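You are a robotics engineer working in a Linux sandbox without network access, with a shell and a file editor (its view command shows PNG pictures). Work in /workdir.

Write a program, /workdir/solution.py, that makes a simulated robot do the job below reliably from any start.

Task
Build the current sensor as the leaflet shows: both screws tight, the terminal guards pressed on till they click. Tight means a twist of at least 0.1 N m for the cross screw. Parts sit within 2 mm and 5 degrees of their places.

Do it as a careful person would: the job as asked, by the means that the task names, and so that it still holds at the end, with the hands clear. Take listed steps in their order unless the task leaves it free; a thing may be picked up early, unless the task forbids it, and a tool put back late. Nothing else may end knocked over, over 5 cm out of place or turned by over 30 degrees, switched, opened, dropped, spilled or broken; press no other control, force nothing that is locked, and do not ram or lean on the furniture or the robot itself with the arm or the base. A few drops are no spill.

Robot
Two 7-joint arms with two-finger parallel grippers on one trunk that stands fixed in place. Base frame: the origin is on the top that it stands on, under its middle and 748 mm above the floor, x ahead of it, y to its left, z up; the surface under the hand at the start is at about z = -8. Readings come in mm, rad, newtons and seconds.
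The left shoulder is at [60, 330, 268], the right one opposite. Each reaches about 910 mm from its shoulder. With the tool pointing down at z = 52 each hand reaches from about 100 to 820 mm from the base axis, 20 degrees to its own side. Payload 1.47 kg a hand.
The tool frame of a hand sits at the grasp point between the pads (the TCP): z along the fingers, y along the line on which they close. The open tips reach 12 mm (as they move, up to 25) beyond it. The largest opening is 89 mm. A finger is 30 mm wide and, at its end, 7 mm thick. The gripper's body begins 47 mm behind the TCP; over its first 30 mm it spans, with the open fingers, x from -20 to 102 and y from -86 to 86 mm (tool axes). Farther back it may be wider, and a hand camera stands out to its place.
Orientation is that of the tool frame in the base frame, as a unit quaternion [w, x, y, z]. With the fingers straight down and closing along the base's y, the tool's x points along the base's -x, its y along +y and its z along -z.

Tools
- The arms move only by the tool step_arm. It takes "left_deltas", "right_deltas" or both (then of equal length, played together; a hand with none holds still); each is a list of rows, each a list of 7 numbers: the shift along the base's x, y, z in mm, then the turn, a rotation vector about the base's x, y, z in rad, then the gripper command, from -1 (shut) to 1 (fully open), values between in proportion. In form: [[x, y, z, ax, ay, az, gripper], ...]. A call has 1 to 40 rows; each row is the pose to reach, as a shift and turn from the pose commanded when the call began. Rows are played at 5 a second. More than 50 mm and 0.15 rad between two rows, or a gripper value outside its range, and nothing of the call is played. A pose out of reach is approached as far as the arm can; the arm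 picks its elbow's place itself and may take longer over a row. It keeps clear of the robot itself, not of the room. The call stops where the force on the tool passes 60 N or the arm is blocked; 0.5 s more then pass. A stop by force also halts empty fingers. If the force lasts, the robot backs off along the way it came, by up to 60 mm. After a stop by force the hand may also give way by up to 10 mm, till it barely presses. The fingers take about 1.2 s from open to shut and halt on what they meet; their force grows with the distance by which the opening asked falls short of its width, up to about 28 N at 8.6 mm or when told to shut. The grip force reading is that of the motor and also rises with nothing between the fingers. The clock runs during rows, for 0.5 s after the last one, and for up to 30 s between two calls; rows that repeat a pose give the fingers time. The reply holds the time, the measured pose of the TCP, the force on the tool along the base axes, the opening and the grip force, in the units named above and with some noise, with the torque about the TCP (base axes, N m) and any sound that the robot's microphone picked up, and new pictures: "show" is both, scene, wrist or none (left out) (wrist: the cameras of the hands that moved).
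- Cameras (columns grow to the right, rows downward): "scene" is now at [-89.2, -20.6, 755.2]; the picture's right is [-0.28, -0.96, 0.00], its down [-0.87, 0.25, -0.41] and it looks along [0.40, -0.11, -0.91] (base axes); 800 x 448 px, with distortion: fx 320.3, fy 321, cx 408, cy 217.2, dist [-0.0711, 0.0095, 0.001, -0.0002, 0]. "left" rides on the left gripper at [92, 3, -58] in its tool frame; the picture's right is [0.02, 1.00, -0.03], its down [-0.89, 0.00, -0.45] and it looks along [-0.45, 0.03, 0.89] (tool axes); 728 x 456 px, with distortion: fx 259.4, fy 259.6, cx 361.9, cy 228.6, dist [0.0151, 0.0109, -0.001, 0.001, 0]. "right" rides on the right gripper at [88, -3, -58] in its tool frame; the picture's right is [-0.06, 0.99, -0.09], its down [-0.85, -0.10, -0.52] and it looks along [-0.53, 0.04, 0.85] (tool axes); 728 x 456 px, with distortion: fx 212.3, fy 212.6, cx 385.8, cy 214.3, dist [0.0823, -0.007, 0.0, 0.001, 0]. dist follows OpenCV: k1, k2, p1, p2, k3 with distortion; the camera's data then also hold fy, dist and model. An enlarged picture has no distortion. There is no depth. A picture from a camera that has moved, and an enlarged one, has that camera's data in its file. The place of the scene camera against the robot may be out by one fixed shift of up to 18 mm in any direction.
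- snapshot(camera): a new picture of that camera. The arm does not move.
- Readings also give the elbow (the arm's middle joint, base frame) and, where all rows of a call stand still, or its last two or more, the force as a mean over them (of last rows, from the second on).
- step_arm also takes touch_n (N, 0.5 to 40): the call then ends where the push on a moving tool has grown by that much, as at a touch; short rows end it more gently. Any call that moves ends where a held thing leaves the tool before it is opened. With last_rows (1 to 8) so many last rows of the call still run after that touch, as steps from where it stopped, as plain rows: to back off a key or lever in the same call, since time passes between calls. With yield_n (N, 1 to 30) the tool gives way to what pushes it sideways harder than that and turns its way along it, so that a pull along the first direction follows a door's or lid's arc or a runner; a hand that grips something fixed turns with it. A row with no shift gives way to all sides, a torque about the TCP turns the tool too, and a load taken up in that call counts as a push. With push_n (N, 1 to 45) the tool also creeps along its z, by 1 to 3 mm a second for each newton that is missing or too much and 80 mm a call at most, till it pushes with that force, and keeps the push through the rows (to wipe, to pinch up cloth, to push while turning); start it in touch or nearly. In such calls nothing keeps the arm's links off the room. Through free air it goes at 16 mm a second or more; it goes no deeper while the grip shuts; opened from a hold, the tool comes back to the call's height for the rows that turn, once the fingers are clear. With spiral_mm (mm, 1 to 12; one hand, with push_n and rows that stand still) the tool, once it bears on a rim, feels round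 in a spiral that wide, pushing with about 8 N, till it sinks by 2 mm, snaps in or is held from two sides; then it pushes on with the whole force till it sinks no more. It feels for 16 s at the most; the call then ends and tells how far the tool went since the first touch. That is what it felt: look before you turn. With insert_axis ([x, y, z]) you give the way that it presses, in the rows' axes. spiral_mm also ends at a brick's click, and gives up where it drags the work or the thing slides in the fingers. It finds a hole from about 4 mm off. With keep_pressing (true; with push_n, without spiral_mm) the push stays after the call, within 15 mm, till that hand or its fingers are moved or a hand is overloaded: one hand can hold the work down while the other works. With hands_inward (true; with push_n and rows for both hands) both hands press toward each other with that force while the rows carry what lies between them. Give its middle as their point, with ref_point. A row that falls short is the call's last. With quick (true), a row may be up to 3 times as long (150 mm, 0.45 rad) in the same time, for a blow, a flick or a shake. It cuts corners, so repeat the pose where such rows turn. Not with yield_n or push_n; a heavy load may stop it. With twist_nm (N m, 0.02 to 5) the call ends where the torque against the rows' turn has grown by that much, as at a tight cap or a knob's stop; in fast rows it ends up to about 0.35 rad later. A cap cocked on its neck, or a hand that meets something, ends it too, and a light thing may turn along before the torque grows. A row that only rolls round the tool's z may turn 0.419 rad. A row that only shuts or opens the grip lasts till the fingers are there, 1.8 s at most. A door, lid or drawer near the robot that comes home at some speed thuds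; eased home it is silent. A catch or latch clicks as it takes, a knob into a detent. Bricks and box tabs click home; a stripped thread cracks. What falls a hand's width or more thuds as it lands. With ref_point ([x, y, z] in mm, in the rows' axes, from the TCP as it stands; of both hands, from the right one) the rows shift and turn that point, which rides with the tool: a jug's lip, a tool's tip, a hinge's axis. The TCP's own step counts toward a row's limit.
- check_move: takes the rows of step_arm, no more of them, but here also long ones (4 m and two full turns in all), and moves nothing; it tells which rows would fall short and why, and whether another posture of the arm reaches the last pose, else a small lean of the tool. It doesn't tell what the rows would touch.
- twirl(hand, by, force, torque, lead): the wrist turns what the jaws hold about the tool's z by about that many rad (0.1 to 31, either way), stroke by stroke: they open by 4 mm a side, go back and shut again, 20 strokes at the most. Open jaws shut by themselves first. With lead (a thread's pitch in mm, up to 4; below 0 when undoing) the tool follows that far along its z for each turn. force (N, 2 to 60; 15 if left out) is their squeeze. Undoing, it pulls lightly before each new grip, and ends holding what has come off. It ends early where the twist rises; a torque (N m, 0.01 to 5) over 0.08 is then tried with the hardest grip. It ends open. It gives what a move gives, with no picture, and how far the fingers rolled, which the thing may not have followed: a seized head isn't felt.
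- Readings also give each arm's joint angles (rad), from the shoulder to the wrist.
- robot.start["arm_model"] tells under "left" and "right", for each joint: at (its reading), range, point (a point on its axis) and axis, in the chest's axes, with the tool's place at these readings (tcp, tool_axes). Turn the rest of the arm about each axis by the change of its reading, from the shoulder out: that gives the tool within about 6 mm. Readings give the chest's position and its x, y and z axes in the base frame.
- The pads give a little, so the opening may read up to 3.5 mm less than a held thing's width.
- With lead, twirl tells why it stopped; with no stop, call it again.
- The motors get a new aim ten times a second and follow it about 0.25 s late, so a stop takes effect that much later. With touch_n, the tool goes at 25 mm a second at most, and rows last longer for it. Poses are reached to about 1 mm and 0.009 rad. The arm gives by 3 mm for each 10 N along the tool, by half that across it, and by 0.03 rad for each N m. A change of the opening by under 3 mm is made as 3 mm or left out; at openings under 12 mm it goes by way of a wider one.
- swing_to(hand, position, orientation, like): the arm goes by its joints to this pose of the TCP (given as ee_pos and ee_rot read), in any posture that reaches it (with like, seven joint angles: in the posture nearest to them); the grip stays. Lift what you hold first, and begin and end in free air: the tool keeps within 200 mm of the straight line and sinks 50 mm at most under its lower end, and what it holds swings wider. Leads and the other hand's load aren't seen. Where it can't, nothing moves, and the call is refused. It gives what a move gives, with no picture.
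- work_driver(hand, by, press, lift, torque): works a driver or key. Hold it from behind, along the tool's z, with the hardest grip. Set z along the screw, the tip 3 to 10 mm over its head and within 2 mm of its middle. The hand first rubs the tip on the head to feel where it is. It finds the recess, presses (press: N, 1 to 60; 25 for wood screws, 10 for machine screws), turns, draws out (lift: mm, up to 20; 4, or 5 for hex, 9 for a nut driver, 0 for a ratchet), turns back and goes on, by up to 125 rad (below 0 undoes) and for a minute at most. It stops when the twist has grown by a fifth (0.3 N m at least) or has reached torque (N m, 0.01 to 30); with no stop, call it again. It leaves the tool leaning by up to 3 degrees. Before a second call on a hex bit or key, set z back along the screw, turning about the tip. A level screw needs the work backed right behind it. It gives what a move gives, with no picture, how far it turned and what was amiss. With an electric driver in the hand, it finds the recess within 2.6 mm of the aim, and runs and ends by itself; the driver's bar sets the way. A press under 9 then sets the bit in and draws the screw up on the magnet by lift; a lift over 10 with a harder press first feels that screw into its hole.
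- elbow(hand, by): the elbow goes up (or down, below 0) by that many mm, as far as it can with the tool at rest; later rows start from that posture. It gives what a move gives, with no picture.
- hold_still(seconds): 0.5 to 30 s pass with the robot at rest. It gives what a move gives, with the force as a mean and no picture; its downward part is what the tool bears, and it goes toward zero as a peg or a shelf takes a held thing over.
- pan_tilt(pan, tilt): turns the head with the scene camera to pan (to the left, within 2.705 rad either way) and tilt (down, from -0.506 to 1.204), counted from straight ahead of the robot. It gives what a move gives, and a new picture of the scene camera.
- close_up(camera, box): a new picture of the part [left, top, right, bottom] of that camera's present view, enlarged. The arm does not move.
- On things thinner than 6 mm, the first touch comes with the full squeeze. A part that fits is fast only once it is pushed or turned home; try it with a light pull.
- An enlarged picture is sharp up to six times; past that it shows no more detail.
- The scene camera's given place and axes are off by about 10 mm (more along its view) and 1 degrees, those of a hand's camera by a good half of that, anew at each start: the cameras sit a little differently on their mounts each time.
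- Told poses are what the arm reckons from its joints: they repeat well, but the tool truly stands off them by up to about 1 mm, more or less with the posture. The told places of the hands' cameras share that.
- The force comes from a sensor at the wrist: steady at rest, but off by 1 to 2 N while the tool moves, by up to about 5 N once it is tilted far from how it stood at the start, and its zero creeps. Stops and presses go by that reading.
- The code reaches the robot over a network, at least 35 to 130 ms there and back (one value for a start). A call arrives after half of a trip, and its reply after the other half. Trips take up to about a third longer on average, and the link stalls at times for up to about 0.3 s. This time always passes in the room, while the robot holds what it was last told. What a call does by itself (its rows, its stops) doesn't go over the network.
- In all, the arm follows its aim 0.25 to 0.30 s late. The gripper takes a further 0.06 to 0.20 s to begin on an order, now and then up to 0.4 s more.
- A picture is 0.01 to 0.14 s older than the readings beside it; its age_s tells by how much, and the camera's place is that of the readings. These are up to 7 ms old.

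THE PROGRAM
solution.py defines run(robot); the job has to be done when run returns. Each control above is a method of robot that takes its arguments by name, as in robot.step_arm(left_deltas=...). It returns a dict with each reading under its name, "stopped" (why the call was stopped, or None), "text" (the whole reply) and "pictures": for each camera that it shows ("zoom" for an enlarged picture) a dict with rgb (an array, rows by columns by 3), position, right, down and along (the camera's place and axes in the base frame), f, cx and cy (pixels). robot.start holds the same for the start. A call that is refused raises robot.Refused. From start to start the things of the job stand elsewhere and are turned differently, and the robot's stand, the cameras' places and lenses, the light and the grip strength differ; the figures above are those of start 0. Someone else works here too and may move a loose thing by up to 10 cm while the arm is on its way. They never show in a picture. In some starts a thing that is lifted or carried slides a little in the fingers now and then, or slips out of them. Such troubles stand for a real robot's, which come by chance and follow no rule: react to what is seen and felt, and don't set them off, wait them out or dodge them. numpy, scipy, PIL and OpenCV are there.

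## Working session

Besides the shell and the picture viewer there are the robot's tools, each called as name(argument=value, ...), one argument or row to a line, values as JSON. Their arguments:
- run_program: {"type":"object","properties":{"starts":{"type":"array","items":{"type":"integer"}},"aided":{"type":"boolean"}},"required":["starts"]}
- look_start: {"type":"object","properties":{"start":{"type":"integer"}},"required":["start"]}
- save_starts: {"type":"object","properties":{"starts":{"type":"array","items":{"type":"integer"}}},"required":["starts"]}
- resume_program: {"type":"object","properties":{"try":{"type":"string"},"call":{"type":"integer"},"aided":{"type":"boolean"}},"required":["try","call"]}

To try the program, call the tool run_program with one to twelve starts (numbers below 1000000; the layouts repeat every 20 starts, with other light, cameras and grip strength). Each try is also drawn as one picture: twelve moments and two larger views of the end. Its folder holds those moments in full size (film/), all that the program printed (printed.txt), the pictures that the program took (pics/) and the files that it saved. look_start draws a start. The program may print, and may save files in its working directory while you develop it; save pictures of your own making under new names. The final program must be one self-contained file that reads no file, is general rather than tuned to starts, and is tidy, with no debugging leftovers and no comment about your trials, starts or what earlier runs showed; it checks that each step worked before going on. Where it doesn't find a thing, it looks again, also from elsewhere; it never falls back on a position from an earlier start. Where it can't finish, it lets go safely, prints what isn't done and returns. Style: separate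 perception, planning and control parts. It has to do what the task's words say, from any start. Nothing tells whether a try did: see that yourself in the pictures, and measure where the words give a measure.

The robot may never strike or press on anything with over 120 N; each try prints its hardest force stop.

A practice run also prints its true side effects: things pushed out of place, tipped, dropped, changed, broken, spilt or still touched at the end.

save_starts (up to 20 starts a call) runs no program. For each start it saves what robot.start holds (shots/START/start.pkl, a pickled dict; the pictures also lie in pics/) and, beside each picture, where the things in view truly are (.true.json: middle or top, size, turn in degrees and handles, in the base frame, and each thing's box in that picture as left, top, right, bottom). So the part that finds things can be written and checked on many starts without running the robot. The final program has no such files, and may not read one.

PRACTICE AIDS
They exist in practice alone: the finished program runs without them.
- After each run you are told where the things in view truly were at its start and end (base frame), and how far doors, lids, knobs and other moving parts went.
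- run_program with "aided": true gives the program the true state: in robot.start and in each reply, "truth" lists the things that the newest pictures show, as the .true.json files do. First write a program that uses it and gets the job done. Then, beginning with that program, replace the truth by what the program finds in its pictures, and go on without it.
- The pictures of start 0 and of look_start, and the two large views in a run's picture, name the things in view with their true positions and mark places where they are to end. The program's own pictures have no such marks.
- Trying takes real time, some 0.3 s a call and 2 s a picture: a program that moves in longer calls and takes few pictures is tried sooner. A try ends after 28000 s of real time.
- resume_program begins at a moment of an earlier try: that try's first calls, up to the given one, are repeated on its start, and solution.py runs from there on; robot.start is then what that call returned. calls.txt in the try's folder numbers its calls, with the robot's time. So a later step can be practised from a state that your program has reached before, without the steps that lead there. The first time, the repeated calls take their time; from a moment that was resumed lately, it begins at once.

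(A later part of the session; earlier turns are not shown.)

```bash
        plans = [planning(rig.planners, world, thing) for thing in things if not burdens(world, thing)]
        log('plans', [p and (p.arm.side, round(p.cost, 1), p.thing.centre.round()) for p in plans])  # DEV
        plan = cheapest(p for p in plans if p and p.thing.trust > SURE) or cheapest(plans)
        if plan is None:
            make_way(rig, world, things)
        elif plan := take(plan, world, planning):
            return plan
    raise Trouble(f"no hand gets at a {kind.name}")
E
cat > /workdir/src/65_fit.py <<'E'
# ----------------------------------------------------------------------------------------------
# The job: fitting the parts
# ----------------------------------------------------------------------------------------------

NUDGES = ((0, 0, 0), (0, 0, 0), (0.7, 0, 0), (-0.7, 0, 0), (0, 0.7, 0), (0, -0.7, 0))
THREAD_PITCH, RUN_DOWN = 0.85, 36.0


def measure_base(arm, world):
    picture = arm.camera.close_up(apply(world.base.pose, world.base.shape.box), 6)
    fit = find_base_again(picture, world)
    keep([picture], 'base', tool=arm.pose, prior=world.base.pose, fit=fit.pose)  # DEV
    log('base', round(fit.support, 2), difference(world.base.pose, fit.pose)[0], round(1e3 * difference(world.base.pose, fit.pose)[1][2]))  # DEV
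    if fit.support > 0.35:
        world.move_base(pose(fit.pose[:3, 3], rot(heading(fit.pose) * EZ)))


def is_seated(thing, T, seat):
    """Whether a part at pose T is as good as on its seat."""
    gaps = apply(T, thing.shape.box) - apply(seat, thing.shape.box)
    return norm(gaps.mean(0)) < 2.0 and np.abs(gaps).max() < 3.5


def insert(arm, seat, stage, world):
    """Lowers the held part onto its seat; if it is stopped short, lifts it, looks again and tries anew."""
    thing, entry = arm.load, stage.entry * world.scale

    def target(nudge=(0, 0, 0)):
        return world.base.pose @ shifted(seat, nudge) @ inverse(arm.load_pose)

    def look():
        if measure_load(arm) < 0.35 or norm(rotvec(arm.load_pose @ arm.hold.tool)) > 0.3:
            raise Trouble(f"the {thing.kind.name} has shifted in the fingers")
        measure_base(arm, world)

    top = max(apply(t.pose, t.shape.box)[:, 2].max() for t in [world.base, *world.fitted()])
    clear = top + 6 - apply(world.base.pose @ seat, thing.shape.box)[:, 2].min()
    arm.travel(shifted(target(), (clear + 10) * EZ), [target()])
    look()
    creep(arm, target(), (clear, entry + 6))
    for nudge in NUDGES:
        look()
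        met = creep(arm, target(nudge), (entry + 3, entry + 1, entry - 2, -1.5), touch=stage.touch)
        log('crept', met, difference(arm.pose, target())[0])  # DEV
        if arm.pose[2, 3] - target()[2, 3] < 1.5:
            measure_load(arm)
            if abs(arm.pose[2, 3] - target()[2, 3]) < 3 and tilt(thing.pose) * thing.radius < 2.5:
                return
        arm.shift(max(target()[2, 3] + entry + 5 - arm.pose[2, 3], 4) * EZ, 10)
    raise Trouble(f"the {thing.kind.name} does not go in")


def put_in(plan, stage, world):
    """Puts the held part on its seat and lets go."""
    arm, thing = plan.arm, plan.thing
    insert(arm, plan.seat, stage, world)
    arm.release(3.2 if thing.kind is GUARD else 5)
    thing.seat = plan.seat
    arm.shift(60 * EZ, 12)


def unseat(thing):
    thing.seat = None
    return Trouble(f"the {thing.kind.name} does not sit in its place")


def confirm(arm, thing, world):
    """Makes sure that a part has stayed on its seat."""
    arm.rest(1)
    measure_base(arm, world)
    picture = arm.camera.close_up(apply(thing.pose, thing.shape.box), 8)
    fit = fit_pose([picture], *thing.screen, (0.5, 0.5, 0.5, 0.02, 0.02, 0.02), 1.5, screens_round(world, thing))
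    keep([picture], 'seated', prior=thing.pose, fit=fit.pose, kind=thing.kind.name)  # DEV
    log('seated', round(fit.support, 2), *difference(thing.pose, fit.pose))  # DEV
    if fit.support < 0.5 or not is_seated(thing, fit.pose, thing.pose):
        raise unseat(thing)


def come_over(rig, world, tools, opening):
    """Brings the handier arm over one of these tool poses, given in the base's frame; gives the arm and that pose."""
    arm, tool = easiest(rig.planners, [world.base.pose @ T for T in tools])
    within_base = inverse(world.base.pose) @ tool
    arm.other.park()
    arm.grip(opening)
    arm.travel(shifted(tool, 40 * EZ), [tool])
    arm.rest(1)
    measure_base(arm, world)
    return arm, world.base.pose @ within_base


def run_down(rig, screw, world):
    """Turns a screw that stands in its hole down with the fingers."""
    tips = (*screw.seat[:2, 3], HOOD_TOP * world.scale + 1.5 + THREAD_PITCH * RUN_DOWN / (2 * np.pi))
    arm, tool = come_over(rig, world, [Hold(tool_down(tips, k * np.pi / 4), 20).tool for k in range(8)], 20)
    picture = arm.camera.close_up(screw.centre, 16)
    fit = find_standing_screw(picture, screw, world)
    keep([picture], 'seated', fit=fit.pose, kind='screw')  # DEV
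    log('seated', round(fit.support, 2), *difference(screw.pose, fit.pose))  # DEV
    if fit.support < 0.45:
        raise unseat(screw)
    if creep(arm, tool, (10, 4, 0), touch=3.0):
        raise unseat(screw)
    left = RUN_DOWN
    for _ in range(4):
        reply = rig.call("twirl", hand=arm.side, by=min(left, 31), force=15, lead=THREAD_PITCH)
        left -= reply["fingers rolled"]
        if reply["stopped"] or left < 3.5:
            break
    arm.rest()
    arm.shift(40 * EZ, 12)
    screw.seat = pose((*screw.seat[:2, 3], HOOD_TOP * world.scale))
    arm.rest(1)
    measure_base(arm, world)


def press_home(rig, guard, world):
    """Presses a guard that sits on its studs with the shut fingers, harder and harder, till it clicks."""
    y, top = guard.seat[1, 3], (BAR_TOP + GUARD_HEIGHT) * world.scale
    guard.seat = pose((0, y, BAR_TOP * world.scale), guard.seat[:3, :3])
    for x in (0, -30, 30):
        tools = [Hold(tool_down((x, y + 1.5 * np.sign(y), top), yaw), 0).tool for yaw in (0, np.pi)]
        arm, tool = come_over(rig, world, tools, 0)
        met = creep(arm, tool, (14, 6, -3), touch=3.0)
        height = arm.pose[2, 3] - tool[2, 3]
        log('guard height', met, height)  # DEV
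        for force in (14, 24, 34, 45) if met and height < 5 else ():
            if not clicked(rig):
                arm.play([arm.pose] * 12, push_n=force)
        log('guard pressed', rig.heard, arm.pose[2, 3] - tool[2, 3], arm.read('ft_force'))  # DEV
        arm.shift(50 * EZ, 12)
        if clicked(rig):
            return
        if not met or height >= 5:
            break
    raise unseat(guard)


def clicked(rig):
    return "snap" in rig.heard or "click" in rig.heard


def fit_part(rig, world, stage, seat):
    """Brings one part of the stage to this seat, unless it is taken."""
    if any(norm((thing.seat - seat)[:2, 3]) < 1 for thing in world.fitted(stage.kind)):
        return
    log('=====', stage.kind.name, 'call', SPY[0].n, 'real', round(time.time() - SPY[0].t0)); save_state(rig, world, SPY[0].n)  # DEV
    plan = fetch(rig, world, stage.kind, functools.partial(plan_fitting, seat=seat))
    rig.heard = ""
    put_in(plan, stage, world)
    if stage.kind is SCREW:
        run_down(rig, plan.thing, world)
    elif stage.kind is GUARD:
        press_home(rig, plan.thing, world)
    else:
        confirm(plan.arm, plan.thing, world)


def centre_sensor(rig, world):
    """Slides the sensor by its hood back to where the base stood, if the work has moved it in the fixture."""
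    width = np.ptp(world.shape(HOOD).bounds[:, 1])
    holds = [Hold(tool_down((0, 0, HOOD_TOP * world.scale - 7), yaw), width) for yaw in (0, np.pi)]
    for _ in range(3):
        arm, tool = come_over(rig, world, [hold.tool for hold in holds], width + 10)
        shift, spin = difference(world.base.pose, world.base_home)
        log('off centre', shift, spin)  # DEV
        if norm(shift[:2]) < 1.0 and norm(spin) < 0.02:
            return
        if not creep(arm, tool, (14, 4, 0)):
            arm.grip(0)
            arm.move(shifted(world.base_home, -shift[2] * EZ) @ inverse(world.base.pose) @ tool, touch_n=20)
            arm.grip(width + 10)
        arm.shift(40 * EZ, 12)
E
cat > /workdir/src/66_drive.py <<'E'
# ----------------------------------------------------------------------------------------------
# The job: tightening the screws with the screwdriver
# ----------------------------------------------------------------------------------------------

TWIST = 0.25


def holds_from_behind(arm):
    return arm.load is not None and arm.load.kind is DRIVER and abs(arm.hold.tool[2, 2]) > 0.9


def hand_over(giver):
    """Passes the screwdriver to the other hand: from a hold across it to one from behind, or back."""
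    taker, driver, scale = giver.other, giver.load, giver.world.scale
    back = holds_from_behind(giver)
    side = (giver if back else taker).planner.side
    hold = nose_holds(scale)[0] if back else rear_hold(scale, side)
    plan = Plan(taker, driver, hold, hold.width + 18, 0)
    taker.park()
    giver.travel(meeting_pose(side) @ giver.hold.tool)
    driver.pose = giver.pose @ giver.load_pose
    taker.grip(plan.opening)
    taker.travel(backed(plan.tool, 100))
    measure_load(giver)
    grasp(plan)
    giver.release(18)
    giver.move(backed(giver.pose, 100))
    giver.park()


def watching_pose(helper, point, world):
    """An easy pose from which the helper's camera sees the point from the side, askew to the base; and that side."""
    planner = helper.lone_planner
    yaws = heading(world.base.pose) + np.add.outer(np.arange(4) * QUARTER, (0.55, 1.0)).ravel()
    views = [(helper.view(point, yaw, 1.05, 250), yaw) for yaw in yaws if np.sin(yaw) * planner.side > 0.55]
    return min(views, key=lambda view: planner.effort(view[0], 0) + 99 * (planner.hand_room(view[0])[0] < 15))


def measure_tip(arm, screw, world):
    """Finds tip and screw with both hands' cameras; gives the way from the tip to the head, and the head's height."""
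    driver, end = arm.load, arm.load.shape.bounds[0, 2] * EZ
    guess, head = apply(arm.pose @ arm.load_pose, end), apply(screw.pose, HEAD_HEIGHT * EZ)
    pictures = [arm.other.camera.close_up([head, guess + 15 * EZ], 20), arm.camera.close_up([head, guess + 50 * EZ], 16)]
    tip = find_tip(pictures, guess, arm.pose, world.scale)
    seen, height = find_screw(pictures, screw, world, tip.pose)
    way = apply(seen.pose, HEAD_HEIGHT * world.scale * EZ) - tip.pose[:3, 3]
    keep(pictures, 'tip', fit=seen.pose, kind='screw', more=[('tip', tip.pose)])  # DEV
    log('tip', round(tip.support, 2), (inverse(arm.pose) @ tip.pose)[:3, 3], 'screw', round(seen.support, 2), round(height, 1), 'way', way)  # DEV
    if min(tip.support, seen.support) < 0.35:
        raise Trouble("the tip of the screwdriver is not to be seen at the screw")
    was, now = apply(arm.load_pose, end), apply(inverse(arm.pose), tip.pose[:3, 3])
    swivelled_pose = turn(np.cross(unit(was), unit(now))) @ arm.load_pose
    arm.load_pose = shifted(swivelled_pose, now - apply(swivelled_pose, end))
    screw.pose = seen.pose
    return way, height


def drive(arm, screw, world):
    """Turns a screw with the screwdriver till it is tight."""
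    helper = arm.other
    view, yaw = watching_pose(helper, screw.pose[:3, 3], world)

    def above(height):
        T = tool_down((0, 0, 0), yaw - helper.planner.side * QUARTER)
        tip = apply(T @ arm.load_pose, arm.load.shape.bounds[0, 2] * EZ)
        return shifted(T, screw.pose[:3, 3] + (HEAD_HEIGHT + height) * EZ - tip)

    helper.park()
    arm.travel(above(35), [above(0)])
    measure_load(arm)
    measure_base(arm, world)
    helper.grip(FULL_GAP)
    helper.travel(view)
    for _ in range(6):
        creep(arm, above(0), (20, 14), touch=3.0)
        for _ in range(4):
            arm.rest(1)
            way, _ = measure_tip(arm, screw, world)
            if norm(way[:2]) < 0.9 and -8 < way[2] < -3.5:
                break
            arm.move(above(5.5), touch_n=3)
        stopped = arm.rig.call("work_driver", hand=arm.side, by=60, press=10, lift=4, torque=TWIST)["stopped"] or ""
        arm.shift(5 * EZ)
        if "twist" in stopped or "torque" in stopped:
            arm.rest(1)
            way, height = measure_tip(arm, screw, world)
            screw.tight = norm(way[:2]) < 4 and height < 1.3
        arm.shift(25 * EZ, 12)
        if screw.tight:
            return
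    raise Trouble("a screw does not get tight")


def fetch_driver(rig, world):
    """Takes the screwdriver by its nose, and keeps in mind where it lay at first."""
    arm = fetch(rig, world, DRIVER, plan_taking).arm
    if world.driver_home is None:
        world.driver_home = arm.load.pose
    return arm


def tighten_screws(rig, world):
    log('===== tighten', 'call', SPY[0].n, 'real', round(time.time() - SPY[0].t0)); save_state(rig, world, SPY[0].n)  # DEV
    slack = [screw for screw in world.fitted(SCREW) if not screw.tight]
    if slack:
        giver = fetch_driver(rig, world)
        hand_over(giver)
        for screw in slack:
            drive(giver.other, screw, world)


def return_driver(rig, world):
    """Makes sure that the screwdriver lies where it was taken from."""
    shift, spin = difference(locate(rig, world, DRIVER)[0].pose, world.driver_home)
    log('driver off by', shift, spin)  # DEV
    if norm(shift) > 25 or abs(spin[2]) > 0.25:
        lay_down(fetch_driver(rig, world), world, world.driver_home)
E
rm /workdir/src/66_job.py; cat > /workdir/src/68_job.py <<'E'
# ----------------------------------------------------------------------------------------------
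# The job as a whole
# ----------------------------------------------------------------------------------------------

def prepare(rig, world):
    """Finds the fixture and calibrates the cameras on it."""
    rig.turn_head(0.0, 1.15)
    world.fixture.pose = world.base.pose = pose((350, 0, world.table + PLATE_THICKNESS), rot(-QUARTER * EZ))
    for arm in sorted(rig.arms, key=lambda a: -abs(a.pose[1, 3])):
        arm.park()
    T = find_fixture(rig.scene.whole(), world, (100, -550), (700, 550), np.radians(np.arange(-180, 0, 4)), 3)
    if T is None:
        raise Trouble("the fixture is not to be seen")
    world.fixture.pose = world.base.pose = T
    for arm in rig.arms:
        calibrate_hand(arm, world)
        arm.park()
    calibrate_scene(rig.scene, world)
    world.base_home = world.base.pose


def free_hands(rig, world):
    """Lays down whatever the hands hold."""
    for arm in filter(holds_from_behind, rig.arms):
        hand_over(arm)
    for arm in rig.arms:
        if arm.load:
            lay_down(arm, world, world.driver_home if arm.load.kind is DRIVER else None)


def persist(step, rig, world, tries=7):
    """Does a step with free hands, and does it anew after trouble."""
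    for tries_left in reversed(range(tries)):
        try:
            free_hands(rig, world)
            step(rig, world)
            return
        except Trouble as trouble:
            log('TROUBLE', repr(trouble), [f.name for f in traceback.extract_tb(trouble.__traceback__)][1:], 'call', SPY[0].n)  # DEV
            if isinstance(trouble, Lost) and all(arm.load is not trouble.thing for arm in rig.arms):
                world.forget(trouble.thing)
            if not tries_left:
                raise


def clear_hands(rig, _):
    for arm in rig.arms:
        arm.park()


def steps():
    """The steps of the job in their order, each with its name."""
    yield "finding the base", prepare
    for stage in STAGES:
        for number in range(stage.kind.count):
            yield f"{stage.kind.name} {number + 1}", functools.partial(fit_part, stage=stage, number=number)
        if stage.kind is SCREW:
            yield "tightening the screws", tighten_screws
            yield "putting the screwdriver back", return_driver
    yield "centring the sensor in the fixture", centre_sensor


def run(robot):
    world = World()
    rig = Rig(robot, world)
    work(rig, world, list(steps()))


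def work(rig, world, to_do):
    try:
        while to_do:
            persist(to_do[0][1], rig, world)
            del to_do[0]
        print("The current sensor is built.")
    except Trouble as trouble:
        print(f"Gave up because {trouble}. Not done: {', '.join(name for name, _ in to_do)}.")
    try:
        persist(clear_hands, rig, world)
    except Trouble as trouble:
        print(f"The hands are not clear: {trouble}.")
E
cd /workdir/dev && python3 - <<'E'
from ed import *
sub('65','''def fit_part(rig, world, stage, seat):
    """Brings one part of the stage to this seat, unless it is taken."""
    if any(norm((thing.seat - seat)[:2, 3]) < 1 for thing in world.fitted(stage.kind)):
''','''def fit_part(rig, world, stage, number):
    """Brings a part to the stage's seat of this number, unless one sits there."""
    if len(world.fitted(stage.kind)) > number:
''','seat=seat))','seat=stage.seat(number, world.scale)))')
sub('44','''    def __init__(self, kind, places, entry, yaw=0.0):
        self.kind, self.places, self.entry, self.yaw = kind, np.array(places, float), entry, yaw

    def seats(self, scale):
        return [pose(place * scale, rot(self.yaw * EZ)) for place in self.places]
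''','''    def __init__(self, kind, places, entry, yaw=0.0, touch=5.0):
        self.kind, self.places, self.entry, self.yaw, self.touch = kind, np.array(places, float), entry, yaw, touch

    def seat(self, number, scale):
        return pose(self.places[number] * scale, rot(self.yaw * EZ))
''','for k in SIGNS], HOOD_PAD),','for k in SIGNS], HOOD_PAD, touch=3.0),')
sub('28','''def settle_on_table(pictures, thing, world):''','''def settle_on_table(pictures, thing, world, known_as):''','''    screens = screens_round(world, thing)
    fits = [fit_pose(pictures, thing.shape, thing.pose, (3''','''    screens = screens_round(world, known_as)
    fits = [fit_pose(pictures, thing.shape, thing.pose, (3''','''def find_in_hand(''','''def find_askew(picture, thing, world):
    """Looks for a part that lies on the sensor, near its seat but higher, turned or tipped."""
    random, middle = np.random.default_rng(0), pose(thing.centre)
    crop = picture.cropped(apply(thing.pose, thing.shape.box), 20)
    guesses = []
    for spread in np.linspace(0, min(10 / thing.radius, 0.8), 500):
        T = shifted(middle @ turn(random.normal(0, spread, 3)) @ inverse(middle) @ thing.pose, random.uniform(0, 10) * EZ)
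        guesses.append(best_shift(crop, thing.shape, T, 14, spread=crop.spread(thing.centre, 1.3)))
    return max((fit_pose([crop], thing.shape, T, (3, 3, 4, 0.1, 0.1, 0.1), 2.0, screens_round(world, thing))
                for T in [thing.pose, *(T for _, T in best_of(guesses, 10))]), key=lambda fit: fit.support)


def find_in_hand(''','''def find_screw(pictures, screw, world):
    """Fits a screw that stands in its hole; also gives the height of its head over the hood."""
    hole = apply(world.base.pose, (*screw.seat[:2, 3], HOOD_TOP * world.scale))
    fit = max((triangulate(pictures, screw.shape, hole + height * EZ, hole + 1e4 * EZ, 9, screens_round(world, screw))
''','''def screw_hole(screw, world):
    return apply(world.base.pose, (*screw.seat[:2, 3], HOOD_TOP * world.scale))


def find_standing_screw(picture, screw, world):
    """Fits a screw that stands in its hole, at whatever height."""
    return max((fit_pose([picture], screw.shape, pose(screw_hole(screw, world) + height * EZ), (0.6, 0.6, 0.6, 0.04, 0.04, 0),
                         1.2, screens_round(world, screw)) for height in range(7)), key=lambda fit: fit.support)


def find_screw(pictures, screw, world, tip):
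    """Fits a screw under the screwdriver's tip; also gives the height of its head over the hood."""
    hole, screens = screw_hole(screw, world), [t.screen for t in world.fitted(HOOD)] + [(tip_shape(), tip)]
    fit = max((triangulate(pictures, screw.shape, hole + height * EZ, hole + 1e4 * EZ, 9, screens)
''')
sub('/workdir/dev/dlib.py',"st=dict(n=SPY[0].n,","st=dict(n=SPY[0].n,more={k:getattr(world,k) for k in ('base_home','driver_home','surveyed')},","world.table=st['table'];","world.__dict__.update(st.get('more',{})); world.table=st['table'];","; log('STATE',name,'call',SPY[0].n)","","cv2.imencode('.png',p.rgb)[1]","cv2.imencode('.png',p.rgb,[cv2.IMWRITE_PNG_COMPRESSION,1])[1]")
open('/workdir/dev/main1.py','w').write('''exec(open('/workdir/dev/dlib.py').read())
RESUME=None
def run(robot):
    robot=Spy(robot); SPY.append(robot); todo=list(steps())
    if RESUME: rig,world=load_state(robot,glob.glob('/workdir/runs/%s*/state_%d.pkl'%RESUME)[0]); todo=todo[1:]
    else: world=World(); rig=Rig(robot,world)
    try: work(rig,world,todo)
    except Exception: log(traceback.format_exc()); print('CRASHED')
    log('END real',round(time.time()-robot.t0),'cpu',round(time.process_time()),'left',[n for n,_ in todo]); pickle.dump(KEPT,open('kept.pkl','wb'))
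''')
E
cd /workdir; cp dev/main1.py solution.py; python3 -c "exec(open('dev/olib.py').read())"; df -h /workdir | tail -1; du -sh runs; free -g | head -2
```

```text
/dev/vda        252G  2.8G   79G   4% /
1.2G	runs
               total        used        free      shared  buff/cache   available
Mem:               3           0           3           0           0           3
```

```bash
cd /workdir && wc -l src/*.py && cat solution.py && cat dev/dlib.py && cat dev/lg.sh
```

```text
    12 src/00_head.py
    75 src/10_geom.py
   118 src/15_shape.py
   201 src/16_models.py
    57 src/17_kinds.py
   139 src/18_world.py
   276 src/20_picture.py
    78 src/22_colour.py
   104 src/24_calibrate.py
   121 src/26_recognise.py
   112 src/28_track.py
    51 src/40_kinematics.py
   179 src/42_ways.py
   220 src/44_grasps.py
   278 src/50_control.py
    54 src/60_setup.py
   189 src/64_handle.py
   172 src/65_fit.py
   117 src/66_drive.py
    80 src/68_job.py
  2633 total
exec(open('/workdir/dev/dlib.py').read())
RESUME=None
def run(robot):
    robot=Spy(robot); SPY.append(robot); todo=list(steps())
    if RESUME: rig,world=load_state(robot,glob.glob('/workdir/runs/%s*/state_%d.pkl'%RESUME)[0]); todo=todo[1:]
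    else: world=World(); rig=Rig(robot,world)
    try: work(rig,world,todo)
    except Exception: log(traceback.format_exc()); print('CRASHED')
    log('END real',round(time.time()-robot.t0),'cpu',round(time.process_time()),'left',[n for n,_ in todo]); pickle.dump(KEPT,open('kept.pkl','wb'))
# development harness: loads src, logs calls, keeps pictures
import builtins,glob,os,pickle,time,traceback,sys
for _f in sorted(glob.glob('/workdir/src/[0-9]*.py')): exec(compile(open(_f).read(),_f,'exec'))
np.set_printoptions(precision=2,suppress=True,linewidth=220)
_log=open('log.txt','w')
def log(*a): builtins.print(*a,file=_log,flush=True)
class Spy:
    def __init__(s,robot): s._r=robot; s.start=robot.start; s.Refused=robot.Refused; s.n=0; s.truth={}; s.t0=time.time()
    def __getattr__(s,name):
        f=getattr(s._r,name)
        def g(**kw):
            s.n+=1; side='left' if 'left_deltas' in kw else 'right' if 'right_deltas' in kw else kw.get('hand')
            short={k:(f'{len(v)}x{np.array(v[-1])}' if k.endswith('deltas') else np.array(v) if isinstance(v,list) else v) for k,v in kw.items() if k!='orientation'}
            short=' '.join(f'{k}={v}' for k,v in short.items())
            try: r=f(**kw)
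            except s.Refused as e: log(f'  #{s.n} {name} {short} REFUSED {e}'); raise
            if name=='check_move': log(f'  #{s.n} {name} {short} {r["text"][:200]}')
            elif side and 't' in r:
                extra=r['text'].split('head pan, tilt')[-1].split('\n',1)[1:]
                log(f'  #{s.n} t{r["t"]} {name} {short} -> {r[side+"_ee_pos"]} F{r[side+"_ft_force"]} M{r[side+"_moment"]} g{r[side+"_finger_gap"]}', np.array(r[side+'_joint angles']) if name=='swing_to' else '', ' | '.join(extra).replace('\n',' | ').replace('the force on the tool changed by as much as was asked; the commanded pose now lies on the row\'s line, as far along as the tool got','TOUCH')[:400],*[f'{k}={r[k]}' for k in r if 'sound' in k or 'heard' in k])
            else: log(f'  #{s.n} {name} {short}')
            s.last=r
            return r
        return g
def pack(p,**kw): return dict(rgb=cv2.imencode('.png',p.rgb,[cv2.IMWRITE_PNG_COMPRESSION,1])[1],f=p.focal[0],fy=p.focal[1],cx=p.centre[0],cy=p.centre[1],dist=p.dist,camera=p.camera,name=p.name,hands=[(sh.gap,T) for sh,T in p.screens],**kw)
KEPT=[]; SPY=[]
def keep(pictures,label,**kw):
    for p in pictures: KEPT.append(pack(p,label=label,n=SPY[0].n,truth=SPY[0].last.get('truth'),**kw))
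def save_state(rig,world,name):
    kn=lambda t: t.kind.name if t.kind else None
    st=dict(n=SPY[0].n,more={k:getattr(world,k) for k in ('base_home','driver_home','surveyed')},table=world.table,scale=world.scale,backdrop=world.backdrop.__dict__,things=[(kn(t),{k:v for k,v in t.__dict__.items() if k not in('kind','shape')}) for t in world.things],
      cams=[(c.told,c.error) for c in (rig.scene,*[a.camera for a in rig.arms])],opening=[a.opening for a in rig.arms],start={k:v for k,v in SPY[0].start.items()})
    pickle.dump(st,open(f'state_{name}.pkl','wb'))
def load_state(robot,path):
    st=pickle.load(open(path,'rb')); now=robot.start; robot.start=st['start']; robot.n=st['n']; world=World(); rig=Rig(robot,world)
    world.__dict__.update(st.get('more',{})); world.table=st['table']; world.resize(st['scale']); world.backdrop.__dict__.update(st['backdrop'])
    for i,(k,d) in enumerate(st['things']):
        if i>1: kind=next(x for x in KINDS if x.name==k); world.things.append(Thing(kind,world.shape(kind),None))
        world.things[i].__dict__.update(d)
    for c,(t,e) in zip((rig.scene,*[a.camera for a in rig.arms]),st['cams']): c.told,c.error=t,e
    for a,o in zip(rig.arms,st['opening']): a.opening=o
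    rig.call('hold_still',seconds=0.5)
    return rig,world
#!/bin/bash
# lg.sh RUN [extra exclude] : compact log
grep -v '^  #' /workdir/runs/$1*/log.txt | grep -v "^neigh\|^settle\|^check\|^plans\|^   [a-z]\|^fingers\|^calib${2:+\|$2}" | sed 's/  */ /g; s/array//g; s/np.float64//g; s/\[ /[/g'| cut -c1-${W:-150}
```

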